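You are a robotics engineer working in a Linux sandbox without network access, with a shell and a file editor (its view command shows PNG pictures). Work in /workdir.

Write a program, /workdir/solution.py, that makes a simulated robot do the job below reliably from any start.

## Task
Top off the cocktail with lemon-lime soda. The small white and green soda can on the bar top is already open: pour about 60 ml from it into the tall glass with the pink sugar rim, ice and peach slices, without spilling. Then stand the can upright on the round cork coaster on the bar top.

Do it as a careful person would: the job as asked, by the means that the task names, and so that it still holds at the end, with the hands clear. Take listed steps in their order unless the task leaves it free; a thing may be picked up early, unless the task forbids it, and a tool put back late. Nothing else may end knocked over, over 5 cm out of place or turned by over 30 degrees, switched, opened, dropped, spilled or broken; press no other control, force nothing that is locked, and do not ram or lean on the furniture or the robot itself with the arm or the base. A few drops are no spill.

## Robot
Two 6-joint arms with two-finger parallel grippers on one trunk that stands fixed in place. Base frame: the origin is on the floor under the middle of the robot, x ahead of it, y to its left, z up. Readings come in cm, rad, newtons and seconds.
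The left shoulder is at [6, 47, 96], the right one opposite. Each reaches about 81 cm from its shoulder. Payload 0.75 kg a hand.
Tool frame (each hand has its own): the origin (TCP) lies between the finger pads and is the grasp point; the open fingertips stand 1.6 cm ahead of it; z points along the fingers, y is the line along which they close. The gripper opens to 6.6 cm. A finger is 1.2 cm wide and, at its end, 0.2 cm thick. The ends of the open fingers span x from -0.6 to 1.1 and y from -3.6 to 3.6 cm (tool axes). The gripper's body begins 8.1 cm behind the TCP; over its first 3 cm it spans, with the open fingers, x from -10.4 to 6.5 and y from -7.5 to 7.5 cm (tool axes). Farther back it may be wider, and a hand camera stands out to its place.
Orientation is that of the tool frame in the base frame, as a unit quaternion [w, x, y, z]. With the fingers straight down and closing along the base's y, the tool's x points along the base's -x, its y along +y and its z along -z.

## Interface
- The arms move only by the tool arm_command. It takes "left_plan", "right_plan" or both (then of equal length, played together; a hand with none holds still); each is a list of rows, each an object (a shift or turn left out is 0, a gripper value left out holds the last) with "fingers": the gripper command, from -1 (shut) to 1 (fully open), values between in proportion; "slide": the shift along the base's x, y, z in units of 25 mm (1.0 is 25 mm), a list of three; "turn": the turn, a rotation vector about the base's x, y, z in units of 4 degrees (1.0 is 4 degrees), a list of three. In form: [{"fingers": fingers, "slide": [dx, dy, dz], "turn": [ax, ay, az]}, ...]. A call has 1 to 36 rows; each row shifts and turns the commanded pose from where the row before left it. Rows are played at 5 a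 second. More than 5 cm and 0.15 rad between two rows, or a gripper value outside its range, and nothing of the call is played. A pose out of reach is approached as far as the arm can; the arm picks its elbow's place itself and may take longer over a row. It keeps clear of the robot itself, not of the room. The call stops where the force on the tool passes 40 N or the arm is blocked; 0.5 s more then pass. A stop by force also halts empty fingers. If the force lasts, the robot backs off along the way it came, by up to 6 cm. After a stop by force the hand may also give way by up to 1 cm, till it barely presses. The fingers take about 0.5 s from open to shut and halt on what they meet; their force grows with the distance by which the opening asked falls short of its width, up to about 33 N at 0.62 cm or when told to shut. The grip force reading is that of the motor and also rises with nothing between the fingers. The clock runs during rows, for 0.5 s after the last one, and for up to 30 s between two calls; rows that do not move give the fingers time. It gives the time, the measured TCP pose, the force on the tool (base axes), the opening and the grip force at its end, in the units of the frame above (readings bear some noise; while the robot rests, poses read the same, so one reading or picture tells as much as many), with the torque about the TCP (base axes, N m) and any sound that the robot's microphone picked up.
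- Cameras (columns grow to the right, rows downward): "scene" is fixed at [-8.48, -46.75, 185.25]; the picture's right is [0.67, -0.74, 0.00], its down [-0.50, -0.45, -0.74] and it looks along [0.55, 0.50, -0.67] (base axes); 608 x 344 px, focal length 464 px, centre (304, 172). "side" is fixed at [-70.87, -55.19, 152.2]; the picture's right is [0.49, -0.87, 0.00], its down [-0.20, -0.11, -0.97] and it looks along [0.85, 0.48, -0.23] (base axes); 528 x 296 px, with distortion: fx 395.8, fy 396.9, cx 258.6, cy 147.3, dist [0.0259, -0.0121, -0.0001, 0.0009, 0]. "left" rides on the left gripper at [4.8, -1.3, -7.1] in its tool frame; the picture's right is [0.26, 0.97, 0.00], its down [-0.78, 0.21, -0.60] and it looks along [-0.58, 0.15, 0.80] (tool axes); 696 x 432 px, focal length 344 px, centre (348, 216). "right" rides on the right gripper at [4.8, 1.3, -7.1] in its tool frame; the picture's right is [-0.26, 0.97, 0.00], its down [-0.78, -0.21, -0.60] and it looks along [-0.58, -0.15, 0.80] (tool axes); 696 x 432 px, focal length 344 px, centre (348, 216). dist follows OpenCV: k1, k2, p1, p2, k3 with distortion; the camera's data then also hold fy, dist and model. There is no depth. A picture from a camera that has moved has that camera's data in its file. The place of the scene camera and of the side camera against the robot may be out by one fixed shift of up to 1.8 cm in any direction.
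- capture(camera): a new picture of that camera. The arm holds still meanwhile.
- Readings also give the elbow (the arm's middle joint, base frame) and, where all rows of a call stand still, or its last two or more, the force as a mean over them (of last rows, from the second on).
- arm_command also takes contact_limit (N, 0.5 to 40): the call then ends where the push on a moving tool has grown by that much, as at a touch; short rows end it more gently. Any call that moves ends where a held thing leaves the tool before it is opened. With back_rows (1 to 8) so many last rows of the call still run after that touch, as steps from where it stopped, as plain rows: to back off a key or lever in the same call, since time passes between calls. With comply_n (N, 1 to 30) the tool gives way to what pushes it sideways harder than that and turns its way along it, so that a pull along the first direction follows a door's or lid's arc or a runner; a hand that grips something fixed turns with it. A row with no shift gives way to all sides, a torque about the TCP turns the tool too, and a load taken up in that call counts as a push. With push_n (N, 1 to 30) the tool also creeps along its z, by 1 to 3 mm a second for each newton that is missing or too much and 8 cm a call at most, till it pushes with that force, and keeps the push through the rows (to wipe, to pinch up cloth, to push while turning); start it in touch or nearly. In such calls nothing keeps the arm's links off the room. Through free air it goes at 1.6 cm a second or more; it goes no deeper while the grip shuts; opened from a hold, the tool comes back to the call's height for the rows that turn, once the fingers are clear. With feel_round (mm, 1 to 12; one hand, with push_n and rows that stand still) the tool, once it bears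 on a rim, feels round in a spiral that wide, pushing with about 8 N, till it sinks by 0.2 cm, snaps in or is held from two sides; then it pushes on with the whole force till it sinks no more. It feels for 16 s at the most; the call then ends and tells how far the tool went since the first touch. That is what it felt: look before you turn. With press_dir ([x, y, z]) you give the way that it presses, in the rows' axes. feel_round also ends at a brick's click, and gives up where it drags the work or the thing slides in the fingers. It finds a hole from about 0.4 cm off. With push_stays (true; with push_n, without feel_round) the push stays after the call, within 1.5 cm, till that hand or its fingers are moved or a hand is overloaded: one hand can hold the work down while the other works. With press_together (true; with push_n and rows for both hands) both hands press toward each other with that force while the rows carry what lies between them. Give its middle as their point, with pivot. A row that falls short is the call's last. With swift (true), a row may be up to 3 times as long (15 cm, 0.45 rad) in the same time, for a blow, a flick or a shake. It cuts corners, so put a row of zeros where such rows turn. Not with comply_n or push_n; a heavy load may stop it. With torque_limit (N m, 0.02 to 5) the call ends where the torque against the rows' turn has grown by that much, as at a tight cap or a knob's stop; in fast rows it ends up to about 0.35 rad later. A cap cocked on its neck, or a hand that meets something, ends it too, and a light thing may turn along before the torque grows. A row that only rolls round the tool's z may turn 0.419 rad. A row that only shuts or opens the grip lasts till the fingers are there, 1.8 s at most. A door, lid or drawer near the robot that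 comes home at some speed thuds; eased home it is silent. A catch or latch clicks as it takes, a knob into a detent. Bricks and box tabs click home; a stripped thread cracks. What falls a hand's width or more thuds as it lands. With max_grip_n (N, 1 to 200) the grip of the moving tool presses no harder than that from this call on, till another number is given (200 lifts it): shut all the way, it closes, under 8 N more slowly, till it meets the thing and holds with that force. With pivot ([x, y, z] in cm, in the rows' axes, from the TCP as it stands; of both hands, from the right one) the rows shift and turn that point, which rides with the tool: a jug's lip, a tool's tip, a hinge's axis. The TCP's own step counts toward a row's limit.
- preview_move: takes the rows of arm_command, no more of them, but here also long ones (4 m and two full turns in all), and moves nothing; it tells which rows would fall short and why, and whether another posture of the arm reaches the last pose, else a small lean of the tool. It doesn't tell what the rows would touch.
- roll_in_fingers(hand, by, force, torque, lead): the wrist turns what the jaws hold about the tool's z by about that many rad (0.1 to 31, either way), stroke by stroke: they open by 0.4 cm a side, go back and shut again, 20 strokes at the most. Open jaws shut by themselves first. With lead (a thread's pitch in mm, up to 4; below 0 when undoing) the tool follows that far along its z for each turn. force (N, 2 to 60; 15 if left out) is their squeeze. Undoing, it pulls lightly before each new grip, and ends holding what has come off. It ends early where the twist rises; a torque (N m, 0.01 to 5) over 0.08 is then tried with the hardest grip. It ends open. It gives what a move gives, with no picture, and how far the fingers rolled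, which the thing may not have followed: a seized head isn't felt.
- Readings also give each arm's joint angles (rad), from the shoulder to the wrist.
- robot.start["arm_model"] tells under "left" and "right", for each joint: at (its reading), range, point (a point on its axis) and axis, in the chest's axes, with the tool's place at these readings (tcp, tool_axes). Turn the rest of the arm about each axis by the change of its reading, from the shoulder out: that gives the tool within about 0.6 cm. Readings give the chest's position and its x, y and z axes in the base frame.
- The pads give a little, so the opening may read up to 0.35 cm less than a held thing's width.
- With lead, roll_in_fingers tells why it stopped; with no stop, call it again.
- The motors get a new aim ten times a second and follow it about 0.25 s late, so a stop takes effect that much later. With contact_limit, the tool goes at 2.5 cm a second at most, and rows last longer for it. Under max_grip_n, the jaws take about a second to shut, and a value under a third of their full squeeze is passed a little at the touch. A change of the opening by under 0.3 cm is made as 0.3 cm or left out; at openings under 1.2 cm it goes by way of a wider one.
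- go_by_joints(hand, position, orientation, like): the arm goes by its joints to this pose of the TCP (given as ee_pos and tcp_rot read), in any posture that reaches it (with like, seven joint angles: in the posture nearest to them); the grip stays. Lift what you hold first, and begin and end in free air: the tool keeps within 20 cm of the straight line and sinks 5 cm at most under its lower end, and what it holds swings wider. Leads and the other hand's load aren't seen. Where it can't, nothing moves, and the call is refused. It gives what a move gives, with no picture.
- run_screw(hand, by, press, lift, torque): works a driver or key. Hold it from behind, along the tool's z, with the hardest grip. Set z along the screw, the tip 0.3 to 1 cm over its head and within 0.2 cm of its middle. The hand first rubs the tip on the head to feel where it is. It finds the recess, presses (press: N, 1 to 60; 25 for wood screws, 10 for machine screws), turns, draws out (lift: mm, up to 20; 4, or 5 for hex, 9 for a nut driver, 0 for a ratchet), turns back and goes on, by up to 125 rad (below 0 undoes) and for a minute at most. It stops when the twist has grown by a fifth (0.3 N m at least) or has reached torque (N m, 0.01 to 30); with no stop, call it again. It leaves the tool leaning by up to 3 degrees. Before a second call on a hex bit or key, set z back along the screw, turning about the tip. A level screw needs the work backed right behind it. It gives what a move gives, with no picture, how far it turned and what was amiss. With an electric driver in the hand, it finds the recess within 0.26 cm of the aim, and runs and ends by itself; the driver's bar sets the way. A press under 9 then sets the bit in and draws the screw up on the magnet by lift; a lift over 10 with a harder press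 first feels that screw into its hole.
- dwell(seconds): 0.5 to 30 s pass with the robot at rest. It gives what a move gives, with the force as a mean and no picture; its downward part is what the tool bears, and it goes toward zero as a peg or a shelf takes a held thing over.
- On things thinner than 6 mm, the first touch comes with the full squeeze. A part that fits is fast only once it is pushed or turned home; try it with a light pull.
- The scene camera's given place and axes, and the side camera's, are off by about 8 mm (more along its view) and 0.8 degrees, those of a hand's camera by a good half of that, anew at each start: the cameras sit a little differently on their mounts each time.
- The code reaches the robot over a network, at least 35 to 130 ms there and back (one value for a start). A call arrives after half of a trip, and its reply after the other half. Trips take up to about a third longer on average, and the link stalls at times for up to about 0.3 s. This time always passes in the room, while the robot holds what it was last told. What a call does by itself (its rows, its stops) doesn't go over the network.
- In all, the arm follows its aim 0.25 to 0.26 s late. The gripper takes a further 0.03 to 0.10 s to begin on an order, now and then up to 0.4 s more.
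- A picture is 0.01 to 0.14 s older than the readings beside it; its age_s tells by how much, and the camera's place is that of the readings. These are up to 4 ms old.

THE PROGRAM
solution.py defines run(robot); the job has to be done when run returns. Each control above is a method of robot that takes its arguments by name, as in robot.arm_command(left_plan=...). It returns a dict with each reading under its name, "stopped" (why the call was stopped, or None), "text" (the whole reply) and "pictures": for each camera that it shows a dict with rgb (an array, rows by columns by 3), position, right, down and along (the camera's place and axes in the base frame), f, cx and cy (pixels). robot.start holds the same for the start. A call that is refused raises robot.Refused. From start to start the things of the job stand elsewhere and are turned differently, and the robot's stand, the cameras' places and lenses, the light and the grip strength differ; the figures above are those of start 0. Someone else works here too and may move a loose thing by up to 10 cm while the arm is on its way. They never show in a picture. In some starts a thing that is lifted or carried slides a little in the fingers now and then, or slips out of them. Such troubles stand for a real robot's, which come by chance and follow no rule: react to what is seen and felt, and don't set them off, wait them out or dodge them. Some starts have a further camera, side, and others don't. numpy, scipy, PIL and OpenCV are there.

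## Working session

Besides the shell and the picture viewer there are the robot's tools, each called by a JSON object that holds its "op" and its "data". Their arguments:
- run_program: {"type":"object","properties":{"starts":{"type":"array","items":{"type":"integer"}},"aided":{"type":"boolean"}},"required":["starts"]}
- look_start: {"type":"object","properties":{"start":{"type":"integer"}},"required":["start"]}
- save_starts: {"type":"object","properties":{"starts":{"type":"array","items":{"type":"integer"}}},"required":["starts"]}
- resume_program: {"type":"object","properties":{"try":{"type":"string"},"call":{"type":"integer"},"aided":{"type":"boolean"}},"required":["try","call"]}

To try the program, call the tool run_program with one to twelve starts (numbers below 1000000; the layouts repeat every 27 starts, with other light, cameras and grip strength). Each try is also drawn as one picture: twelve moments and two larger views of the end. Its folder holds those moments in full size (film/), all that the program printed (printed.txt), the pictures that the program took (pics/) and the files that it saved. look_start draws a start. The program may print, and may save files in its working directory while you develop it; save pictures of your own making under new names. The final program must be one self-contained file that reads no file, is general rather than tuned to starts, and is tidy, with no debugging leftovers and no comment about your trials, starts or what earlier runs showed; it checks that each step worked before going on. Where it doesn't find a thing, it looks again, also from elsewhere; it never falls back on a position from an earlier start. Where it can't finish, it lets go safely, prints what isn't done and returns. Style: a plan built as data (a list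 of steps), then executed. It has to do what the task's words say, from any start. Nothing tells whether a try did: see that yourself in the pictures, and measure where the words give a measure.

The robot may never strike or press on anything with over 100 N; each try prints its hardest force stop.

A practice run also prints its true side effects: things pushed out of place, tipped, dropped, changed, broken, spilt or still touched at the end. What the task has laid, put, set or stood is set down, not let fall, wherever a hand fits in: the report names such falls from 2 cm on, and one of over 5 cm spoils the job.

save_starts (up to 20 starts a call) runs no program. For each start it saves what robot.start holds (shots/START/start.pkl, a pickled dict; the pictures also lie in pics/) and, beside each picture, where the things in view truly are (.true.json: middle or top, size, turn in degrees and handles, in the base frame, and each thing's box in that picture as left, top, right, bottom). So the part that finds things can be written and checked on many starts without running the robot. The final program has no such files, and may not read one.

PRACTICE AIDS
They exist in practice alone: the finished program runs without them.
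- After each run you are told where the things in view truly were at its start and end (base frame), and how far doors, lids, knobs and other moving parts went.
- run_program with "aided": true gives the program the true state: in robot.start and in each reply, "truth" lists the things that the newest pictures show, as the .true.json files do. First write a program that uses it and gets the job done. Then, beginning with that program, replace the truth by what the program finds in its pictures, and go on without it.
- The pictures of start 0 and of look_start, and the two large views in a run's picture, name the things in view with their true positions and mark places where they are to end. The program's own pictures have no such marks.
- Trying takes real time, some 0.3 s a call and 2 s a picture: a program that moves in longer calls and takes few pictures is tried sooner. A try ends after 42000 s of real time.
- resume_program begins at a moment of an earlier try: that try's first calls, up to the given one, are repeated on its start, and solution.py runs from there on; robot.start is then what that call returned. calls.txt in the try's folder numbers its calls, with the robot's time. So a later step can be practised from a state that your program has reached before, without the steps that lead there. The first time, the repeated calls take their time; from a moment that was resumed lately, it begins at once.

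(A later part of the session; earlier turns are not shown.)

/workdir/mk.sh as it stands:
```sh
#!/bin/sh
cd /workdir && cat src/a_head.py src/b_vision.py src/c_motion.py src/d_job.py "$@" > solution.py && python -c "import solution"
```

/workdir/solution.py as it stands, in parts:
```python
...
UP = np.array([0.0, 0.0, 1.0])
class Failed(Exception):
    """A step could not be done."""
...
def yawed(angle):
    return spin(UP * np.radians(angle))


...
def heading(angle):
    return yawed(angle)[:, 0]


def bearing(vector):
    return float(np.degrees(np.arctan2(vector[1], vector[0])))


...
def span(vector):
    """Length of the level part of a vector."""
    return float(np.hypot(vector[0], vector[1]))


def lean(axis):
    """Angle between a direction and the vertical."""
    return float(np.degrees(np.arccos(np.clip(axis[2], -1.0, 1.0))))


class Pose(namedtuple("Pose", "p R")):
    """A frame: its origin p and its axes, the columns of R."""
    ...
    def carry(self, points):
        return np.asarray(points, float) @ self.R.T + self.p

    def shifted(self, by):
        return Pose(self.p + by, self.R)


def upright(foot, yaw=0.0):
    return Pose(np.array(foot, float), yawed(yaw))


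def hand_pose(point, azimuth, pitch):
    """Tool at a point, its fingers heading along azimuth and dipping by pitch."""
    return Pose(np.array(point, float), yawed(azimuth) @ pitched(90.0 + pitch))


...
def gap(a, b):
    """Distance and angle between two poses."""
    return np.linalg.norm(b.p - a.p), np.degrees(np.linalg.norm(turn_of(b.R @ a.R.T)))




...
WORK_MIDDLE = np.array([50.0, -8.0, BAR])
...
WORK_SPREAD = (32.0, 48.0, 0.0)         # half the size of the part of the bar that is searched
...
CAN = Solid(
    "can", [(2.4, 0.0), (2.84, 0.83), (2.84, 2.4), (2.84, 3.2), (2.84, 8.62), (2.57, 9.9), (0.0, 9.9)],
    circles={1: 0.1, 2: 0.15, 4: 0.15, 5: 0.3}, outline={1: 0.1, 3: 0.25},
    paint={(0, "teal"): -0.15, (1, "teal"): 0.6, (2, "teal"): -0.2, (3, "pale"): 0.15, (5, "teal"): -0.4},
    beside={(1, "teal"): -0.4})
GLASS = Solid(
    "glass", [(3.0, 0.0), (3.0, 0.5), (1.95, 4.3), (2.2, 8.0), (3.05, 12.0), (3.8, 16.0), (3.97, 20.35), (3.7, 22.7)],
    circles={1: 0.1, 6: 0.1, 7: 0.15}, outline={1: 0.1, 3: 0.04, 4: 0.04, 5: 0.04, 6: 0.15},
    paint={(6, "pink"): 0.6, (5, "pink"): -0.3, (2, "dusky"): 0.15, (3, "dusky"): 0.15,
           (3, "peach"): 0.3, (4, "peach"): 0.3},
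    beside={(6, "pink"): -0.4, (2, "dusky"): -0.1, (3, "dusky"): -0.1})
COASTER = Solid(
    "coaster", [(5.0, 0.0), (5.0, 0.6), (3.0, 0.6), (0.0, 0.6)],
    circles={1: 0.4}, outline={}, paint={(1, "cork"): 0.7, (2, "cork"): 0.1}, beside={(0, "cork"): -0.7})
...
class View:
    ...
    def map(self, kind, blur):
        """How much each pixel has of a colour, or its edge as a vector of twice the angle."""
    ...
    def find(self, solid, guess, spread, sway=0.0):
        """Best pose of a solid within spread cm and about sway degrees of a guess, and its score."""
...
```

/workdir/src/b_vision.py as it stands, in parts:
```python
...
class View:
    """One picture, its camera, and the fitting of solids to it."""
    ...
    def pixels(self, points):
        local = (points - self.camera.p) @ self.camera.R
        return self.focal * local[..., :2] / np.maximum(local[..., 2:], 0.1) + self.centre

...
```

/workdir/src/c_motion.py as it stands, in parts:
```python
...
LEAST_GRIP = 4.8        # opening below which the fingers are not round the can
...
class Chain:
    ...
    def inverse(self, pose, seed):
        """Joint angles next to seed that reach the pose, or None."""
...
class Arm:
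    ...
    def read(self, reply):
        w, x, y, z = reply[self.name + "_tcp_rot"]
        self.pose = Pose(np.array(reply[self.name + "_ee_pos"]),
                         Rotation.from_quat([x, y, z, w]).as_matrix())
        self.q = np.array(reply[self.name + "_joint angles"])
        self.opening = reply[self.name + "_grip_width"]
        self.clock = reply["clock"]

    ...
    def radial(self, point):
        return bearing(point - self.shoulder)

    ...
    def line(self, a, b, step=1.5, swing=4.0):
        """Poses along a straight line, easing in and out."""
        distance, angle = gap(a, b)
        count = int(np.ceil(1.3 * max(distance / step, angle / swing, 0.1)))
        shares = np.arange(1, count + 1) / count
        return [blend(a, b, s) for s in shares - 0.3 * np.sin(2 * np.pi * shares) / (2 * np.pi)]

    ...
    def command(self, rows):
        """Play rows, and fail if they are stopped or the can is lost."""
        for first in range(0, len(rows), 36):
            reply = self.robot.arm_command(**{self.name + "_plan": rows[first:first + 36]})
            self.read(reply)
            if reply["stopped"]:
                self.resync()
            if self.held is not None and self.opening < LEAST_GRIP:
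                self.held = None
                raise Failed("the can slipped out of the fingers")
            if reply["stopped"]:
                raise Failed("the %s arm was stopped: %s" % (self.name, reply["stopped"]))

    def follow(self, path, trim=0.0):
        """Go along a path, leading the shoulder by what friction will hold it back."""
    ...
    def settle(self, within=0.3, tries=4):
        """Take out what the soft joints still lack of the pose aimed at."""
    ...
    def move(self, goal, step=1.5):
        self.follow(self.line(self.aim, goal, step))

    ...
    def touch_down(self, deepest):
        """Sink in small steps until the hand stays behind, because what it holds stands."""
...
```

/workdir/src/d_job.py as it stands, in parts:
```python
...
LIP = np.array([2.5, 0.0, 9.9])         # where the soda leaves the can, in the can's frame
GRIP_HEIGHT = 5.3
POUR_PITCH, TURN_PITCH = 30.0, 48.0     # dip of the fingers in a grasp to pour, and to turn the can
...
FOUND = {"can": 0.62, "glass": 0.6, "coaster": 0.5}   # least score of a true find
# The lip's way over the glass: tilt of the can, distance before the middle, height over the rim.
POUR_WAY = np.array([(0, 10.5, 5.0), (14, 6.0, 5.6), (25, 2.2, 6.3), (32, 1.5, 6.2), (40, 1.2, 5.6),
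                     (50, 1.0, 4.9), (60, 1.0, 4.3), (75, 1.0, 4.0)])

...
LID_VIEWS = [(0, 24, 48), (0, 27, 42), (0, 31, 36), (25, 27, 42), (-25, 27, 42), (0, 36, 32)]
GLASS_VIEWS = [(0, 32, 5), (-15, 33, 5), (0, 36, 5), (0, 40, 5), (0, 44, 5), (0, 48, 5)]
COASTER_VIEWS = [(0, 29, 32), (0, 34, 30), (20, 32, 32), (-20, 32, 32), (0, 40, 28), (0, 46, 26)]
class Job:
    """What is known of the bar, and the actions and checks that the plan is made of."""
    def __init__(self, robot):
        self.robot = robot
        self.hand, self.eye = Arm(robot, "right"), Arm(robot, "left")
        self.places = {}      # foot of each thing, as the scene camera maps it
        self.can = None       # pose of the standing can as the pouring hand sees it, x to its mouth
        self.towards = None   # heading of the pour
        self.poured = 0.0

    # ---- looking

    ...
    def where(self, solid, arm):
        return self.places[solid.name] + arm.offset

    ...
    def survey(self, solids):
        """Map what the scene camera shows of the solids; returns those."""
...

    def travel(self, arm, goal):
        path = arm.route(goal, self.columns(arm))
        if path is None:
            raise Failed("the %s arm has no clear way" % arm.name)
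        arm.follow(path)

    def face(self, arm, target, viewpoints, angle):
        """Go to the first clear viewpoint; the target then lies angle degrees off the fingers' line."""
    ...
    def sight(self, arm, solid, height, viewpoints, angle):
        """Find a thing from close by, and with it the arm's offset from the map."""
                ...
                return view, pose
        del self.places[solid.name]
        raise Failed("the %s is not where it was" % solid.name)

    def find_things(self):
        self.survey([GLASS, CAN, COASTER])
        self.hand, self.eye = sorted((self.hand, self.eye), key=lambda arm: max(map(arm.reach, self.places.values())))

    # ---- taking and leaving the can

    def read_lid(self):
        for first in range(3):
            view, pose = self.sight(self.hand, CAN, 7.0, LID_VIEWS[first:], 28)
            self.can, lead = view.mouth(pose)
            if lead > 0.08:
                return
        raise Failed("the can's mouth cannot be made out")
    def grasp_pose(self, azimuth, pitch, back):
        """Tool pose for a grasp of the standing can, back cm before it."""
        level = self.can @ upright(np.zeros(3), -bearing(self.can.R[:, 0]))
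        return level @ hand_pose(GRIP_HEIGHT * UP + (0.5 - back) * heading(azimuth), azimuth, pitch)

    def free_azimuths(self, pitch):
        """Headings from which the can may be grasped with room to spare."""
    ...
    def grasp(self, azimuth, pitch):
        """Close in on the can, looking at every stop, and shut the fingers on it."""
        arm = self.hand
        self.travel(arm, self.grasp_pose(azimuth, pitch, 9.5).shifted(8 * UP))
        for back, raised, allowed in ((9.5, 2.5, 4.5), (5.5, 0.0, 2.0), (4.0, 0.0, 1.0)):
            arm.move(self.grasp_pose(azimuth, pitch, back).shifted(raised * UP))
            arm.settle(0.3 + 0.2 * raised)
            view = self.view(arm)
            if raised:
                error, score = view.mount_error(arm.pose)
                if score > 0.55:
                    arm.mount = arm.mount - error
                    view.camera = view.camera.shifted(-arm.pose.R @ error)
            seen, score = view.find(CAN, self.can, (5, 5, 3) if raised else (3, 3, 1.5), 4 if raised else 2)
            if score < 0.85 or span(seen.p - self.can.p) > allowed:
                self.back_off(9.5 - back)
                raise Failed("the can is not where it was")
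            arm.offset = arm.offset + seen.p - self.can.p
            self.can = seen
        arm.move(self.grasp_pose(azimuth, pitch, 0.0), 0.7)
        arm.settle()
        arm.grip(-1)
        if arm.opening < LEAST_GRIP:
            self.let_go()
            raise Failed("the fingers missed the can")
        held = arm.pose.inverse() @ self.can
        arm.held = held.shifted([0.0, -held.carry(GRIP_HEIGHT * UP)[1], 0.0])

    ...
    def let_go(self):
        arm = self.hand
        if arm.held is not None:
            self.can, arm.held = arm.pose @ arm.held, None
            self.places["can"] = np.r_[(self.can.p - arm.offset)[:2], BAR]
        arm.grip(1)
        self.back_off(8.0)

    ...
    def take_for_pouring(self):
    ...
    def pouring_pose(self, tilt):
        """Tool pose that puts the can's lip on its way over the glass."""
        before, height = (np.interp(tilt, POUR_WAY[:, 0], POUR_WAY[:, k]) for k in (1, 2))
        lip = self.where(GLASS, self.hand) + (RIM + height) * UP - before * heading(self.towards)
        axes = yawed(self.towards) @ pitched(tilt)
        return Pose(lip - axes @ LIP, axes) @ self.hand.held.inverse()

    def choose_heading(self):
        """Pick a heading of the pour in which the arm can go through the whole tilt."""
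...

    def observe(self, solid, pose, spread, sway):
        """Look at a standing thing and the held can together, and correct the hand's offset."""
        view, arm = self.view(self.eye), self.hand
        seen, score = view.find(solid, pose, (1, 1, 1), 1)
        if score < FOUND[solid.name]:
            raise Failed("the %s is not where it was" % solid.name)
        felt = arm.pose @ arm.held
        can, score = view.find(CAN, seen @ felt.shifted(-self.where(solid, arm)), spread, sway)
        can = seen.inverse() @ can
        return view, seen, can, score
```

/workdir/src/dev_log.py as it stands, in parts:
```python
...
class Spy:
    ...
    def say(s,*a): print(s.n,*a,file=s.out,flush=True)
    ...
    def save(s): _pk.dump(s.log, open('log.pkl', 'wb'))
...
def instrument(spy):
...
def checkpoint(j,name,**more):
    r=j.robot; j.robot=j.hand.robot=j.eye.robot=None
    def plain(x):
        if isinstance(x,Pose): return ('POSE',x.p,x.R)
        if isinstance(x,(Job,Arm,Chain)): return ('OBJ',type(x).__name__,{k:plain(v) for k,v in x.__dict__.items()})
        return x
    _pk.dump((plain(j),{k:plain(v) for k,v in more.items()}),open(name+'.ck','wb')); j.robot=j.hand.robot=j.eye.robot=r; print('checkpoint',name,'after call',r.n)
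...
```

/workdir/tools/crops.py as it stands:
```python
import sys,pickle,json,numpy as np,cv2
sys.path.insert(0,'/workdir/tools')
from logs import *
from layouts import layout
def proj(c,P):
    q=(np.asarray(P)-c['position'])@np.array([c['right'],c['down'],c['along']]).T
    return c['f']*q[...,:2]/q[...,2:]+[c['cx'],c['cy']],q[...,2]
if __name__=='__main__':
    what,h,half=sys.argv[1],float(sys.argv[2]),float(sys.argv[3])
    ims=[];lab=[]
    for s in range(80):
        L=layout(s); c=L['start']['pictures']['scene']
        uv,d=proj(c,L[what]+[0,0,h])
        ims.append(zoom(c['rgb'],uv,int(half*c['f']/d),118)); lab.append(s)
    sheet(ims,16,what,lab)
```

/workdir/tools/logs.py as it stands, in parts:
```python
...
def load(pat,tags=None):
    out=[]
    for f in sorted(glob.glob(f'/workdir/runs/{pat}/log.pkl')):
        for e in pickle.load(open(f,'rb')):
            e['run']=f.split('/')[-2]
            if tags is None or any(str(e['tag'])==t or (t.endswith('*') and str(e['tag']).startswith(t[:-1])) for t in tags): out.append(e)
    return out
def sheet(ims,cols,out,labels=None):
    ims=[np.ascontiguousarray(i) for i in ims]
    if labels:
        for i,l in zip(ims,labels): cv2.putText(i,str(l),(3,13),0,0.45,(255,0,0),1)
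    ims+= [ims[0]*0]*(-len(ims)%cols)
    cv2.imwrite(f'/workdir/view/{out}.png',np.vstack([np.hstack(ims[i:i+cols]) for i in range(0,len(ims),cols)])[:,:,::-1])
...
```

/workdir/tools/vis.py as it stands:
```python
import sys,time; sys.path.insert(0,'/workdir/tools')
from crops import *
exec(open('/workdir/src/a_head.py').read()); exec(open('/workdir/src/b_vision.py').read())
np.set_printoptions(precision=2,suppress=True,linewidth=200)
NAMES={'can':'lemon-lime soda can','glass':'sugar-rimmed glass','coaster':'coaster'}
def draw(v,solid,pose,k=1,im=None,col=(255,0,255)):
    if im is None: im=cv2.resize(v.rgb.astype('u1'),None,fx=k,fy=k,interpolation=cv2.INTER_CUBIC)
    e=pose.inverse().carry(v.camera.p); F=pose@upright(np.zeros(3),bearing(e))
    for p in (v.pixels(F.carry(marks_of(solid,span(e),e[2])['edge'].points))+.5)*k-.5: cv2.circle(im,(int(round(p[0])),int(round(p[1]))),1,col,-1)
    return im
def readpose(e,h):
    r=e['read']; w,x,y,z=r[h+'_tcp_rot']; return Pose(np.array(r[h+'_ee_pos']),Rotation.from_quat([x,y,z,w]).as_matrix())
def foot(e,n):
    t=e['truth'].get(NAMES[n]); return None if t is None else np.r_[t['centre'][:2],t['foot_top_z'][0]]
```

```bash
cd /workdir && python - <<'E'
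import re
p='src/c_motion.py'; s=open(p).read()
s=s.replace('''            if self.held is not None and self.opening < LEAST_GRIP:
''','''            if self.held is not None and (self.opening < LEAST_GRIP or "left the tool" in str(reply["stopped"])):
''')
open(p,'w').write(s)

p='src/d_job.py'; s=open(p).read()
s=s.replace('''POUR_WAY = np.array([(0, 10.5, 5.0), (14, 6.0, 5.6), (25, 2.2, 6.3), (32, 1.5, 6.2), (40, 1.2, 5.6),
                     (50, 1.0, 4.9), (60, 1.0, 4.3), (75, 1.0, 4.0)])''','''POUR_WAY = np.array([(0, 11.0, 6.0), (14, 7.0, 6.5), (25, 3.2, 7.0), (32, 2.4, 6.9), (40, 2.4, 6.2),
                     (50, 2.4, 5.4), (60, 2.4, 4.8), (75, 2.2, 4.4), (90, 2.0, 4.2)])''')
s=s.replace('''GLASS_VIEWS = [(0, 32, 5), (-15, 33, 5), (0, 36, 5), (0, 40, 5), (0, 44, 5), (0, 48, 5)]''','''SEARCH_VIEWS = [(0, 42, 45), (0, 48, 42), (0, 54, 40)]
GLASS_VIEWS = [(0, 33, -5), (-15, 33, -5), (0, 37, -4), (0, 41, -3), (0, 45, -2), (0, 49, 0)]''')
s=s.replace('''        self.poured = 0.0

''','''        self.tilt = 0.0       # of the can over the glass
        self.poured = 0.0
        self.placed = False   # the can was seen to stand on the coaster

''')
a=s.index('    def find_things'); b=s.index('    # ---- taking and leaving')
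s=s[:a]+'''    def missing(self):
        return [solid for solid in (GLASS, CAN, COASTER) if solid.name not in self.places]

    def find_things(self):
        """Map the things; for any that the scene camera misses, look from the hands as well."""
        self.survey(self.missing())
        for arm in (self.hand, self.eye):
            for aside in (0.0, 22.0):
                if self.missing() and arm.held is None:
                    self.face(arm, WORK_MIDDLE + (0.0, -arm.inward * aside, 0.0), SEARCH_VIEWS, 28)
                    self.survey(self.missing())
                    view = self.view(arm)
                    for solid in self.missing():
                        pose, score = view.find(solid, upright(WORK_MIDDLE), WORK_SPREAD, 3)
                        if score > FOUND[solid.name] + 0.1:
                            self.places[solid.name] = pose.p
            if arm.held is None:
                self.travel(arm, arm.home)
        if self.missing():
            raise Failed("the %s is not in sight" % self.missing()[0].name)
        if not self.holds():
            self.hand, self.eye = sorted((self.hand, self.eye),
                                         key=lambda arm: max(map(arm.reach, self.places.values())))

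'''+s[b:]
s=s.replace('''    def travel(self, arm, goal):
        path''','''    def travel(self, arm, goal):
        if max(gap(arm.aim, goal)) < 0.1:
            return
        path''')
s=s.replace('''        for back, raised, allowed in ((9.5, 2.5, 4.5), (5.5, 0.0, 2.0), (4.0, 0.0, 1.0)):
            arm.move(self.grasp_pose(azimuth, pitch, back).shifted(raised * UP))''','''        for back, raised, allowed in ((9.5, 2.0, 4.5), (5.5, 0.0, 2.0), (4.0, 0.0, 1.0)):
            arm.move(self.grasp_pose(azimuth, max(pitch, 20 * raised), back).shifted(raised * UP))''')
s=s.replace('''self.travel(arm, self.grasp_pose(azimuth, pitch, 9.5).shifted(8 * UP))''','''self.travel(arm, self.grasp_pose(azimuth, max(pitch, 40), 9.5).shifted(8 * UP))''')
a=s.index('    def observe')
s=s[:a]+'''    def watch(self, solid, standing, point, spread, gain):
        """Look at the held can beside a standing thing, and correct the hand's offset by what a point
        of the can is out. Returns the view and the size of that error."""
        view, arm = self.view(self.eye), self.hand
        if view.find(solid, standing, (1, 1, 1), 1)[1] < FOUND[solid.name]:
            raise Failed("the %s is not where it was" % solid.name)
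        frame, felt = standing @ upright(-self.where(solid, arm)), arm.pose @ arm.held
        can, score = view.find(CAN, frame @ felt, (spread,) * 3, 4)
        if score < FOUND["can"]:
            return view, np.inf
        error = (frame.inverse() @ can).carry(point) - felt.carry(point)
        arm.offset = arm.offset - gain * error
        return view, np.linalg.norm(error)

    def tilt_to(self, tilt, step=1.5):
        tilts = np.linspace(self.tilt, tilt, int(abs(tilt - self.tilt) / step) + 2)
        self.tilt = tilt
        way = [self.pouring_pose(angle) for angle in tilts]
        self.hand.follow(self.hand.line(self.hand.aim, way[0], 0.5)[:-1] + way[1:])

    def line_up(self):
        """Bring the can's lip over the glass under the other hand's camera; returns the glass as that sees it."""
        arm = self.hand
        self.sight(self.eye, GLASS, 15.5, GLASS_VIEWS, 36)
        self.face(self.eye, self.where(GLASS, self.eye) + 15.5 * UP, GLASS_VIEWS, 36)
        self.choose_heading()
        self.travel(arm, self.pouring_pose(0).shifted(3 * (UP - heading(self.towards))))
        glass = self.view(self.eye).find(GLASS, upright(self.where(GLASS, self.eye)), (3, 3, 3), 3)[0]
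        self.watch(GLASS, glass, LIP, 5.0, 1.0)
        for tilt in (0, 14, 22):
            for _ in range(3):
                self.tilt_to(tilt, 2.5)
                arm.settle()
                error = self.watch(GLASS, glass, LIP, 2.0, 0.7)[1]
                if error < 1.0:
                    break
            else:
                raise Failed("the can cannot be lined up with the glass")
        return glass

    # ---- setting down

    def set_down(self, height):
        """Lower the can from this height over its place until it stands, and let go."""
        arm = self.hand
        arm.move(arm.aim.shifted((1.2 - height) * UP), 0.5)
        arm.touch_down(5.0)
        self.let_go()

    def over(self, foot, azimuth, height):
        """Tool pose that holds the can upright over a place."""
        level = yawed(-bearing(self.hand.held.R[2, :]))
        return upright(foot + height * UP, azimuth) @ Pose(np.zeros(3), level) @ self.hand.held.inverse()

    def stand_on_coaster(self):
        arm = self.hand
        coaster = self.sight(self.eye, COASTER, 4.0, COASTER_VIEWS, 34)[1]
        self.can = upright(self.where(COASTER, arm))
        free = self.free_azimuths(POUR_PITCH)
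        azimuth = free[np.abs(free - arm.radial(self.can.p) + arm.inward * 30).argmin()]
        self.travel(arm, self.over(self.can.p, azimuth, 8.0))
        for height, spread in ((8.0, 5.0), (4.0, 2.0), (3.0, 1.5)):
            arm.move(self.over(self.where(COASTER, arm), azimuth, height))
            arm.settle()
            if self.watch(COASTER, coaster, np.zeros(3), spread, 1.0)[1] > 2 * spread:
                raise Failed("the can does not show over the coaster")
        arm.move(self.over(self.where(COASTER, arm), azimuth, 3.0))
        arm.settle()
        self.set_down(2.4)
        view = self.view(self.eye)
        coaster, _ = view.find(COASTER, coaster, (3, 3, 1), 1)
        can, score = view.find(CAN, coaster.shifted(0.6 * UP), (5, 5, 0.5), 2)
        self.placed = score > FOUND["can"] and span(can.p - coaster.p) < 2.0

    def holds(self):
        return self.hand.held is not None

    def clear_hands(self):
        for arm in (self.eye, self.hand):
            self.travel(arm, arm.home)
'''
open(p,'w').write(s)
E
cat > exp/e10.py <<'E'
def run(robot):
    robot=Spy(robot); instrument(robot)
    try:
        j=Job(robot); j.find_things(); A=j.hand
        for _ in range(4):
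            try: j.take_for_pouring(); break
            except Failed as e:
                print(e)
                if A.held is None and A.opening<6.2: j.let_go()
        G=j.line_up(); checkpoint(j,'staged',G=G)
        for tilt in [26,30,34,38,42,45,48,51,54,57,60,63,65,67,69,71]:
            robot.tag='p%d'%tilt; j.tilt_to(tilt); robot.dwell(seconds=0.5)
            robot.notes=dict(felt=tuple(A.pose@A.held),G=j.where(GLASS,A),towards=j.towards,tilt=tilt,glass=tuple(G))
            j.watch(GLASS,G,LIP,0.8,0.4)
        robot.tag='back'; j.tilt_to(0,2.5); j.view(j.eye); checkpoint(j,'poured',G=G)
        j.stand_on_coaster(); print('placed',j.placed); j.clear_hands()
    except Exception: _tb.print_exc()
    finally: robot.save()
E
cat >> src/dev_log.py <<'E'
_watch=Job.watch
def _w(self,solid,standing,point,spread,gain):
    A=self.hand; felt=A.pose@A.held; rel=felt.carry(4.95*UP)-self.where(solid,A); before=A.offset
    r=_watch(self,solid,standing,point,spread,gain); spy=self.robot
    t,g=spy.true('can'),spy.true(solid.name)
    if t is not None and g is not None:
        true=t-g+solid.profile[-1][1]/2*UP
        spy.say('   WATCH tilt %.0f seen %.1f true err'%(self.tilt,r[1]),true-rel,'->',true-rel+A.offset-before,'lag',A.pose.p-A.aim.p)
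    return r
Job.watch=_w
E
./mk.sh src/dev_log.py exp/e10.py; python - <<'E'
import sys; sys.path.insert(0,'/workdir')
from solution import *
import types
for aside in (68,-80):
    held=(hand_pose(GRIP_HEIGHT*UP+0.5*heading(20),20,30)).inverse()@upright(np.zeros(3),20+aside)
    j=types.SimpleNamespace(hand=types.SimpleNamespace(held=held))
    P=Job.over(j,np.zeros(3),50,3); print(P.p,bearing(P.R[:,2]),lean(P.R[:,2]),(P@held).p,(P@held).R[:,2])
E
```

```text
[0.32 0.38 8.3 ] 50.00000000000001 119.99999999999999 [0. 0. 3.] [-0.  0.  1.]
[0.32 0.38 8.3 ] 50.00000000000001 119.99999999999997 [0. 0. 3.] [-0. -0.  1.]
```

{"op": "run_program", "data": {"starts": [1,3,7,8], "aided": true}}

```text
start 1: the program ran to its end; ended at 214 s after 138 calls; force stops 0; side effects: none; picture: runs/017_start1/film.png
truly, at the start (base frame, cm): lemon-lime soda can middle [35.7, -16.2, 99.4], turned 162.0 degrees; sugar-rimmed glass middle [54.4, -16.2, 105.8], turned 90.0 degrees; coaster middle [45.5, 4.7, 94.8], turned -95.0 degrees; pour spout middle [56.0, -51.8, 124.6], turned 114.0 degrees; peach vodka bottle middle [56.0, -51.8, 108.8], turned 114.0 degrees; paper straw middle [57.0, 46.3, 105.3], turned 166.0 degrees; paper straw middle [57.2, 44.9, 105.3], turned -165.0 degrees; paper straw middle [57.3, 47.1, 105.3], turned 154.0 degrees; paper straw middle [57.8, 47.9, 105.3], turned 143.0 degrees; paper straw middle [57.8, 43.8, 105.3], turned -132.0 degrees; paper straw middle [58.5, 48.5, 105.3], turned 130.0 degrees; paper straw middle [59.8, 48.9, 105.3], turned 96.0 degrees; pint glass middle [60.1, 45.9, 102.0], turned 90.0 degrees; paper straw middle [61.8, 43.4, 105.3], turned -46.0 degrees; paper straw middle [62.5, 44.0, 105.3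], turned -35.0 degrees; pour spout middle [61.0, -62.0, 125.2], turned 114.0 degrees
truly, at the end (base frame, cm): lemon-lime soda can middle [44.9, 4.5, 100.0], turned 102.0 degrees; sugar-rimmed glass middle [54.4, -16.2, 105.8], turned 90.0 degrees; coaster middle [45.5, 4.7, 94.8], turned -95.0 degrees; pour spout middle [56.0, -51.8, 124.6], turned 114.0 degrees; peach vodka bottle middle [56.0, -51.8, 108.8], turned 114.0 degrees; paper straw middle [57.0, 46.3, 105.3], turned 166.0 degrees; paper straw middle [57.2, 44.9, 105.3], turned -165.0 degrees; paper straw middle [57.3, 47.1, 105.3], turned 154.0 degrees; paper straw middle [57.8, 47.9, 105.3], turned 143.0 degrees; paper straw middle [57.8, 43.8, 105.3], turned -132.0 degrees; paper straw middle [58.5, 48.5, 105.3], turned 130.0 degrees; paper straw middle [59.8, 48.9, 105.3], turned 96.0 degrees; pint glass middle [60.1, 45.9, 102.0], turned 90.0 degrees; paper straw middle [61.8, 43.4, 105.3], turned -46.0 degrees; paper straw middle [62.5, 44.0, 105.3], turned -35.0 degrees; pour spout middle [61.0, -62.0, 125.2], turned 114.0 degrees
truly, parts that move: ring pull turns from 0 (shut) to 85 (open) degrees: -0 at the start, -0 to -0 on the way, -0 at the end
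checkpoint staged after call 63
checkpoint poured after call 113
placed True

start 3: the program ran to its end; ended at 88 s after 53 calls; force stops 1, the hardest at 40 N; side effects: soda tipped; soda is still touched; picture: runs/017_start3/film.png
truly, at the start (base frame, cm): lemon-lime soda can middle [33.4, -6.0, 99.4], turned -24.0 degrees; sugar-rimmed glass middle [54.4, 13.8, 105.8], turned 90.0 degrees; coaster middle [41.6, 26.3, 94.8], turned 66.0 degrees; pour spout middle [61.0, -32.0, 125.2], turned 114.0 degrees; peach slice middle [59.8, -47.0, 95.8], turned -90.0 degrees; peach schnapps bottle middle [61.0, -32.0, 109.1], turned 114.0 degrees; ice cube middle [63.5, 51.0, 101.2], turned 84.0 degrees; pour spout middle [56.0, -21.8, 124.6], turned 114.0 degrees; peach bowl middle [62.0, -47.0, 97.3], turned 90.0 degrees; peach vodka bottle middle [56.0, -21.8, 108.8], turned 114.0 degrees; ice bucket middle [63.5, 56.0, 100.5], turned 90.0 degrees; ice cube middle [64.0, 57.4, 100.6], turned 156.0 degrees; peach slice middle [64.2, -47.0, 95.8], turned 90.0 degrees; ice cube middle [53.7, 15.1, 116.6], turned 97.0 degrees; paper straw middle [57.8, 73.8, 105.3], turned -132.0 degrees; ice cube middle [67.2, 50.6, 101.5], turned 123.0 degrees
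truly, at the end (base frame, cm): lemon-lime soda can middle [30.3, -2.5, 107.3], turned -110.0 degrees; sugar-rimmed glass middle [54.4, 13.8, 105.8], turned 90.0 degrees; coaster middle [41.6, 26.3, 94.8], turned 66.0 degrees; peach vodka bottle middle [56.0, -21.8, 108.8], turned 114.0 degrees; ice cube middle [53.7, 15.1, 116.6], turned 97.0 degrees; ice cube middle [55.4, 15.3, 113.9], turned 84.0 degrees; pour spout middle [56.0, -21.8, 124.6], turned 114.0 degrees; peach schnapps bottle middle [61.0, -32.0, 109.1], turned 114.0 degrees; peach bellini bottle middle [71.5, -20.5, 105.8], turned 120.0 degrees; twist-off cap middle [71.5, -20.5, 117.1], turned 120.0 degrees; pour spout middle [61.0, -32.0, 125.2], turned 114.0 degrees
truly, parts that move: ring pull turns from 0 (shut) to 85 (open) degrees: -0 at the start, -0 to -0 on the way, -0 at the end
Traceback (most recent call last):
  File "solution.py", line 987, in run
    G=j.line_up(); checkpoint(j,'staged',G=G)
  File "solution.py", line 920, in g
    try: return f(self,*a,**k)
                ~^^^^^^^^^^^^^
  File "solution.py", line 832, in line_up
    self.travel(arm, self.pouring_pose(0).shifted(3 * (UP - heading(self.towards))))
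    ~~~~~~~~~~~^^^^^^^^^^^^^^^^^^^^^^^^^^^^^^^^^^^^^^^^^^^^^^^^^^^^^^^^^^^^^^^^^^^^^
  File "solution.py", line 635, in travel
    arm.follow(path)
    ~~~~~~~~~~^^^^^^
  File "solution.py", line 524, in follow
    self.command(rows)
    ~~~~~~~~~~~~^^^^^^
  File "solution.py", line 500, in command
    raise Failed("the can slipped out of the fingers")
<run_path>.Failed: the can slipped out of the fingers

start 7: the program ran to its end; ended at 158 s after 104 calls; force stops 0; side effects: soda is still touched; picture: runs/017_start7/film.png
truly, at the start (base frame, cm): lemon-lime soda can middle [43.1, -13.2, 99.4], turned -158.0 degrees; sugar-rimmed glass middle [62.4, -21.6, 105.8], turned 45.0 degrees; coaster middle [62.4, 1.1, 94.8], turned -131.0 degrees; pour spout middle [38.3, -47.9, 124.6], turned 69.0 degrees; peach vodka bottle middle [38.3, -47.9, 108.8], turned 69.0 degrees; pour spout middle [34.6, -58.7, 125.2], turned 69.0 degrees; peach schnapps bottle middle [34.6, -58.7, 109.1], turned 69.0 degrees; twist-off cap middle [50.2, -58.0, 117.1], turned 75.0 degrees; peach bellini bottle middle [50.2, -58.0, 105.8], turned 75.0 degrees; peach bowl middle [24.7, -70.0, 97.3], turned 45.0 degrees; peach slice middle [26.3, -71.6, 95.8], turned 45.0 degrees; nectarine middle [44.9, -68.9, 97.4], turned 65.0 degrees; ice cube middle [62.8, -20.2, 116.6], turned 52.0 degrees
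truly, at the end (base frame, cm): lemon-lime soda can middle [65.8, -31.7, 121.1], turned 91.0 degrees; sugar-rimmed glass middle [62.4, -21.6, 105.8], turned 45.0 degrees; coaster middle [62.4, 1.1, 94.8], turned -131.0 degrees; ice cube middle [62.8, -20.2, 116.6], turned 52.0 degrees; twist-off cap middle [50.2, -58.0, 117.1], turned 75.0 degrees; pour spout middle [38.3, -47.9, 124.6], turned 69.0 degrees; plain tall glass middle [93.0, -17.3, 105.8], turned 45.0 degrees; peach bellini bottle middle [50.2, -58.0, 105.8], turned 75.0 degrees; peach vodka bottle middle [38.3, -47.9, 108.8], turned 69.0 degrees; pour spout middle [34.6, -58.7, 125.2], turned 69.0 degrees; ice cube middle [92.0, 2.2, 100.1], turned 3.0 degrees; ice cube middle [92.9, -0.6, 99.2], turned 63.0 degrees; ice cube middle [97.4, -4.6, 101.5], turned 78.0 degrees
truly, parts that move: scored flap turns from 0 (shut) to 80 (open) degrees: 80 at the start, 80 to 80 on the way, 80 at the end; ring pull turns from 0 (shut) to 85 (open) degrees: -0 at the start, -0 to -0 on the way, -0 at the end
Traceback (most recent call last):
  File "solution.py", line 987, in run
    G=j.line_up(); checkpoint(j,'staged',G=G)
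  File "solution.py", line 920, in g
    try: return f(self,*a,**k)
                ~^^^^^^^^^^^^^
  File "solution.py", line 843, in line_up
    raise Failed("the can cannot be lined up with the glass")
<run_path>.Failed: the can cannot be lined up with the glass

start 8: the program ran to its end; ended at 50 s after 31 calls; force stops 0; side effects: soda is still touched; picture: runs/017_start8/film.png
truly, at the start (base frame, cm): lemon-lime soda can middle [53.7, -0.6, 99.4], turned -144.0 degrees; sugar-rimmed glass middle [64.0, 20.0, 105.8], turned 135.0 degrees; coaster middle [50.5, 15.8, 94.8], turned 150.0 degrees; ice cube middle [36.1, 51.9, 99.5], turned 139.0 degrees; ice cube middle [40.2, 49.6, 100.1], turned 93.0 degrees; ice cube middle [34.6, 56.0, 99.3], turned 148.0 degrees; ice cube middle [38.0, 54.6, 99.4], turned -90.0 degrees; ice cube middle [40.8, 53.1, 99.3], turned 151.0 degrees; ice cube middle [40.0, 57.6, 100.6], turned -159.0 degrees; ice cube middle [44.2, 52.6, 101.2], turned 129.0 degrees; ice cube middle [43.0, 50.5, 99.2], turned 153.0 degrees; ice cube middle [37.4, 58.0, 98.9], turned -166.0 degrees; paper straw middle [24.1, 64.8, 105.3], turned -87.0 degrees; ice bucket middle [40.6, 56.2, 100.5], turned 135.0 degrees; paper straw middle [22.9, 65.1, 105.3], turned -120.0 degrees; ice cube middle [36.2, 60.7, 99.1], turned 107.0 degrees
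truly, at the end (base frame, cm): lemon-lime soda can middle [53.8, -0.1, 105.0], turned -143.0 degrees; sugar-rimmed glass middle [64.0, 20.0, 105.8], turned 135.0 degrees; coaster middle [50.5, 15.8, 94.8], turned 150.0 degrees; ice cube middle [65.6, 19.4, 113.9], turned 133.0 degrees; ice cube middle [62.6, 20.4, 116.6], turned 142.0 degrees; peach vodka bottle middle [90.4, -4.1, 108.8], turned 159.0 degrees; pour spout middle [90.4, -4.1, 124.6], turned 159.0 degrees
truly, parts that move: ring pull turns from 0 (shut) to 85 (open) degrees: -0 at the start, -0 to -0 on the way, -0 at the end
Traceback (most recent call last):
  File "solution.py", line 987, in run
    G=j.line_up(); checkpoint(j,'staged',G=G)
  File "solution.py", line 920, in g
    try: return f(self,*a,**k)
                ~^^^^^^^^^^^^^
  File "solution.py", line 829, in line_up
    self.sight(self.eye, GLASS, 15.5, GLASS_VIEWS, 36)
    ~~~~~~~~~~^^^^^^^^^^^^^^^^^^^^^^^^^^^^^^^^^^^^^^^^
  File "solution.py", line 662, in sight
    raise Failed("the %s is not where it was" % solid.name)
<run_path>.Failed: the glass is not where it was
```

```bash
cd /workdir && sed -n '/line_up/,$p' runs/017_start1/dev.txt | grep -a "WATCH\|>\|touch\|coaster\|grip\|CALL" | cut -c1-150; for s in 3 7 8; do echo == $s; sed -n '/line_up/,$p' runs/017_start$s/dev.txt | cut -c1-200 | head -32; done
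```

```text
47 > line_up
55    WATCH tilt 0 seen 1.6 true err [ 0.89 -0.32  0.49] -> [ 1.22 -1.76 -0.21] lag [-0.27  0.06 -0.59]
57    WATCH tilt 0 seen 0.9 true err [ 1.16 -1.84 -0.33] -> [ 1.47 -2.17  0.07] lag [-0.22 -0.12  0.14]
60    WATCH tilt 14 seen 0.4 true err [ 1.49 -2.21 -0.  ] -> [ 1.33 -2.2   0.19] lag [-0.02 -0.01 -0.15]
63    WATCH tilt 22 seen 0.2 true err [ 1.42 -2.2   0.21] -> [ 1.34 -2.08  0.28] lag [-0.05  0.07 -0.08]
66    WATCH tilt 26 seen 0.5 true err [ 1.33 -2.06  0.26] -> [ 1.37 -2.25  0.33] lag [-0.14 -0.06 -0.55]
69    WATCH tilt 30 seen 0.3 true err [ 1.3  -2.29  0.35] -> [ 1.41 -2.36  0.38] lag [-0.14  0.03 -0.5 ]
72    WATCH tilt 34 seen 0.3 true err [ 1.48 -2.35  0.36] -> [ 1.48 -2.44  0.4 ] lag [-0.11 -0.04 -0.53]
75    WATCH tilt 38 seen 0.2 true err [ 1.5  -2.48  0.46] -> [ 1.44 -2.42  0.45] lag [-0.12  0.07 -0.52]
78    WATCH tilt 42 seen 1.6 true err [ 1.46 -2.51  0.41] -> [ 1.2  -1.99  0.15] lag [-0.06  0.06 -0.5 ]
81    WATCH tilt 45 seen 0.7 true err [ 1.18 -2.02  0.11] -> [ 1.46 -2.06  0.11] lag [ 0.02  0.06 -0.53]
84    WATCH tilt 48 seen 0.6 true err [ 1.47 -2.02  0.17] -> [ 1.39 -2.23  0.31] lag [-0.05  0.05 -0.43]
87    WATCH tilt 51 seen 0.3 true err [ 1.43 -2.32  0.18] -> [ 1.4  -2.41  0.27] lag [-0.02  0.12 -0.4 ]
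90    WATCH tilt 54 seen 0.2 true err [ 1.33 -2.38  0.33] -> [ 1.37 -2.45  0.34] lag [-0.01  0.12 -0.45]
93    WATCH tilt 57 seen 0.2 true err [ 1.38 -2.48  0.43] -> [ 1.43 -2.52  0.42] lag [ 0.05  0.16 -0.57]
96    WATCH tilt 60 seen 0.1 true err [ 1.46 -2.51  0.36] -> [ 1.42 -2.54  0.4 ] lag [ 0.06  0.12 -0.51]
99    WATCH tilt 63 seen 0.1 true err [ 1.39 -2.56  0.4 ] -> [ 1.35 -2.56  0.37] lag [ 0.03  0.04 -0.45]
102    WATCH tilt 65 seen 0.1 true err [ 1.44 -2.61  0.41] -> [ 1.48 -2.62  0.42] lag [-0.02  0.06 -0.5 ]
105    WATCH tilt 67 seen 0.1 true err [ 1.48 -2.63  0.45] -> [ 1.52 -2.64  0.47] lag [ 0.04  0.05 -0.49]
108    WATCH tilt 69 seen 0.2 true err [ 1.5  -2.62  0.46] -> [ 1.53 -2.68  0.49] lag [ 0.01  0.1  -0.54]
111    WATCH tilt 71 seen 0.3 true err [ 1.57 -2.66  0.53] -> [ 1.65 -2.76  0.56] lag [ 0.03  0.09 -0.44]
113 > stand_on_coaster
116    scene coaster 0.48 moved [-0.02 -0.11  0.  ] lean 0 err [ 0.39 -0.62  0.  ] tilt 0
116    left coaster 0.92 moved [ 1.79 -0.86 -0.27] lean 3 err [ 0.57  0.1  -0.31] tilt 0
120    left coaster 0.93 moved [-0.04  0.01  0.08] lean 3 err [ 0.53  0.11 -0.24] tilt 0
120    WATCH tilt 0 seen 1.5 true err [ 0.91 -1.41  0.5 ] -> [ 0.06 -0.32 -0.17] lag [-0.12  0.01 -0.05]
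122    left coaster 0.89 moved [-0.46  0.48  0.29] lean 3 err [ 0.11  0.57 -0.02] tilt 0
122    WATCH tilt 0 seen 0.1 true err [ 0.1  -0.22 -0.29] -> [ 0.14 -0.17 -0.16] lag [-0.1  -0.18  0.14]
124    left coaster 0.81 moved [-0.15  0.16  0.2 ] lean 3 err [ 0.42  0.26 -0.12] tilt 0
124    WATCH tilt 0 seen 0.1 true err [ 0.12 -0.21 -0.22] -> [ 0.21 -0.29 -0.17] lag [-0.12 -0.1   0.17]
131    touch sank 2.0 lag -0.01 -> 1.03 [2.4, 8.9, 10.3]
131 > let_go
132    grip 1 6.59 [-0.18  0.01  0.25]
135    left coaster 0.60 moved [-0.45  0.51  0.42] lean 3 err [0.12 0.61 0.1 ] tilt 0
135 > clear_hands
== 3
47 > line_up
51    scene glass 0.93 moved [ 0.01 -0.14  0.  ] lean 0 err [-0.71  0.78  0.05] tilt 0
51    right glass 1.09 moved [ 0.31 -0.48  1.3 ] lean 2 err [-0.75  0.58  1.34] tilt 0
53   CALL stopped in row 6 (left hand): the force on the tool passed its limit at 40 N (the readings are from after the stop) (hand on the other arm); the commanded pose is now the measured one ['stop
53   FAILED line_up the can slipped out of the fingers
== 7
71 > line_up
75    scene glass 0.98 moved [0.01 0.03 0.  ] lean 0 err [1.05 0.56 0.05] tilt 0
75    left glass 1.01 moved [ 0.18 -3.98  1.21] lean 7 err [ 0.01 -2.78  1.18] tilt 0
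78    left glass 0.99 moved [-0.53  0.8   0.25] lean 1 err [ 0.61 -2.87  1.51] tilt 0
79    left glass 0.98 moved [0.08 0.07 0.02] lean 2 err [ 0.69 -2.87  1.53] tilt 0
79    left can 1.15 moved [-1.66  0.34 -0.98] lean 5 err [-1.92 -0.97  0.18] tilt 3
79    WATCH tilt 0 seen 2.7 true err [ 0.35 -1.8  -0.05] -> [ 2.83 -2.29  1.02] lag [-0.22 -0.37 -0.46]
83    left glass 0.96 moved [-0.02  0.13 -0.08] lean 1 err [ 0.53 -2.71  1.43] tilt 0
83    left can 0.80 moved [ 1.22 -1.16  0.56] lean 6 err [-1.39 -1.95  0.73] tilt 4
83    WATCH tilt 0 seen 1.0 true err [ 2.71 -2.18  1.02] -> [ 2.45 -1.61  0.72] lag [ 0.18  0.03 -0.02]
86    left glass 0.98 moved [ 0.    0.11 -0.04] lean 2 err [ 0.5  -2.73  1.46] tilt 0
86    left can 0.83 moved [ 0.79 -0.06  0.08] lean 5 err [-1.53 -1.61  0.56] tilt 3
86    WATCH tilt 0 seen 0.1 true err [ 2.42 -1.54  0.71] -> [ 2.47 -1.57  0.71] lag [ 0.08 -0.11 -0.21]
89    left glass 1.00 moved [0.05 0.08 0.05] lean 2 err [ 0.64 -2.83  1.55] tilt 0
89    left can 0.69 moved [ 0.44  0.81 -0.14] lean 9 err [-1.88 -1.03  0.17] tilt 14
89    WATCH tilt 14 seen 0.2 true err [ 2.57 -1.68  1.01] -> [ 2.63 -1.77  0.92] lag [-0.02 -0.04 -0.27]
95    left glass 0.99 moved [ 0.07  0.06 -0.04] lean 1 err [ 0.63 -2.79  1.47] tilt 0
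95    left can 0.50 moved [ 0.89 -0.06  0.27] lean 21 err [-1.63 -1.59  0.63] tilt 22
95    WATCH tilt 22 seen inf true err [ 2.54 -1.74  0.95] -> [ 2.54 -1.74  0.95] lag [ 0.11  0.01 -0.31]
101    left glass 0.99 moved [0.08 0.02 0.01] lean 2 err [ 0.7  -2.9   1.51] tilt 0
101    left can 0.53 moved [ 0.48  0.62 -0.13] lean 19 err [-1.91 -1.07  0.24] tilt 22
101    WATCH tilt 22 seen inf true err [ 2.54 -1.76  1.03] -> [ 2.54 -1.76  1.03] lag [ 0.11 -0.07 -0.49]
104    left glass 1.00 moved [-0.05  0.17 -0.03] lean 2 err [ 0.55 -2.75  1.47] tilt 0
104    left can 0.53 moved [0.52 0.47 0.04] lean 20 err [-1.95 -1.17  0.35] tilt 22
104    WATCH tilt 22 seen inf true err [ 2.59 -1.73  1.04] -> [ 2.59 -1.73  1.04] lag [ 0.06  0.   -0.2 ]
104   FAILED line_up the can cannot be lined up with the glass
== 8
17 > line_up
23    scene glass 0.89 moved [0.03 0.02 0.  ] lean 0 err [ 1.63 -0.68  0.05] tilt 0
23    right glass 0.48 moved [4.31 9.82 3.75] lean 2 err [6.23 9.37 3.79] tilt 0
28    scene glass 0.92 moved [-0.1   0.03  0.  ] lean 0 err [ 1.53 -0.65  0.05] tilt 0
28    right glass 0.50 moved [ 6.61 10.92  3.97] lean 7 err [ 7.23 11.18  3.94] tilt 0
31    scene glass 0.98 moved [ 0.08 -0.02  0.  ] lean 0 err [ 1.61 -0.68  0.05] tilt 0
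31    right glass 0.25 moved [ 0.62  4.17 -0.04] lean 3 err [ 1.68  3.7  -0.01] tilt 0
31   FAILED line_up the glass is not where it was
```

View /workdir/runs/017_start3/film.png

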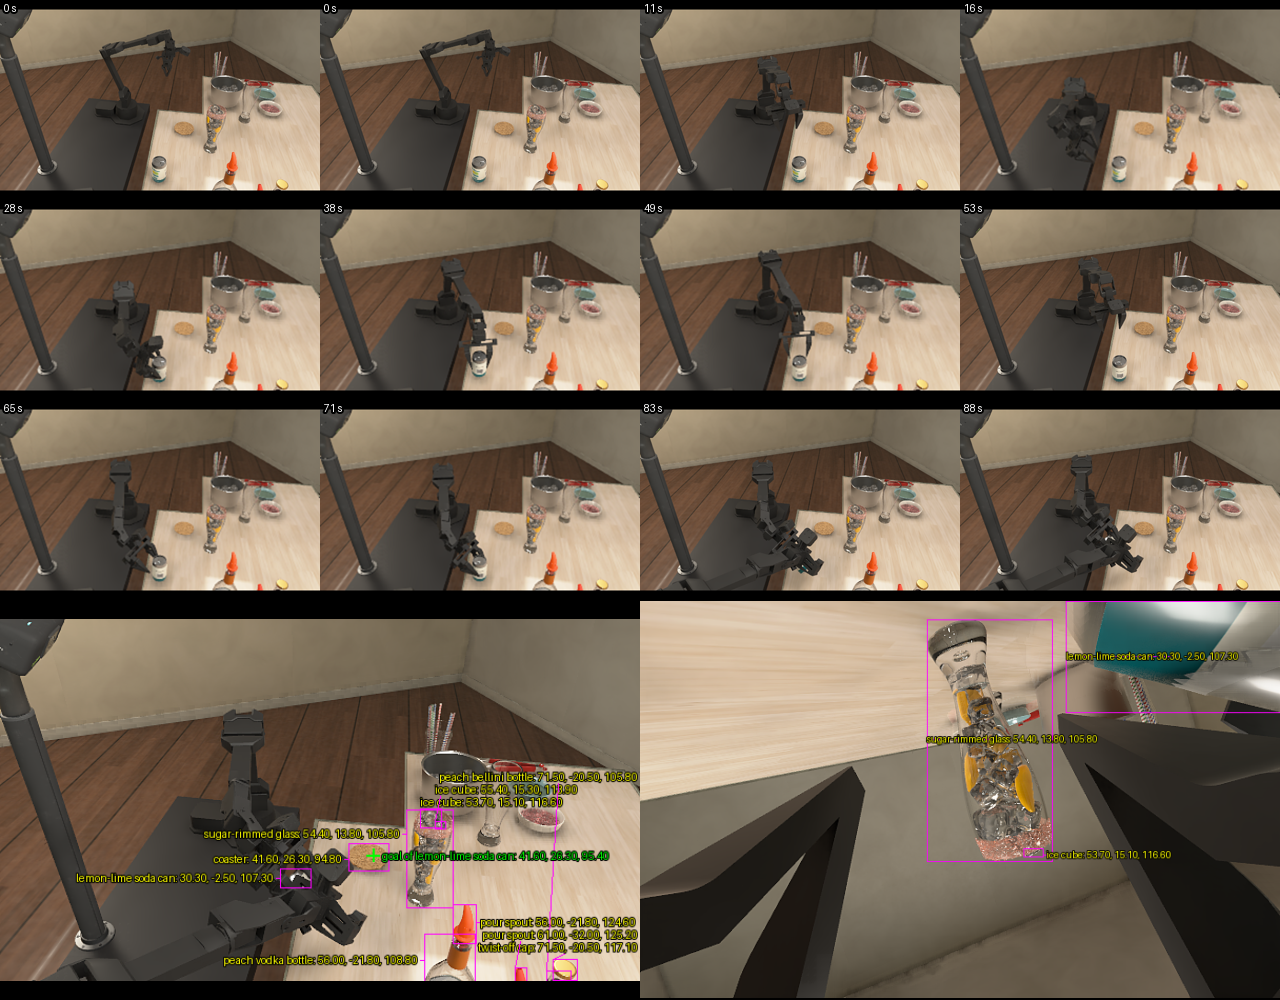

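```bash
cd /workdir/tools; cat > t_fits.py <<'E'
from vis import *
ims=[];lab=[]
for a in sys.argv[1:]:
  run,ns=a.split(':'); ns=[int(n) for n in ns.split(',')]
  for e in load(run):
    if e['n'] in ns:
        v=View(e['pic']); im=None; s=''
        for f in e['fits']:
            v.camera=Pose(*f[-1]); im=draw(v,{'can':CAN,'glass':GLASS,'coaster':COASTER}[f[0]],Pose(*f[1]),2,im); s+=' %s %.2f'%(f[0],f[2])
        c=int(np.clip(1392-2*v.pixels(Pose(*e['fits'][0][1]).carry(10*UP))[0],280,1110))
        ims.append(im[::-1,::-1][:,c-280:c+280]); lab.append('%s %d'%(run,e['n'])+s)
sheet(ims,3,'a',lab)
E
python t_fits.py 017_start1:55,108 017_start7:95
```

```text
(no output)
```

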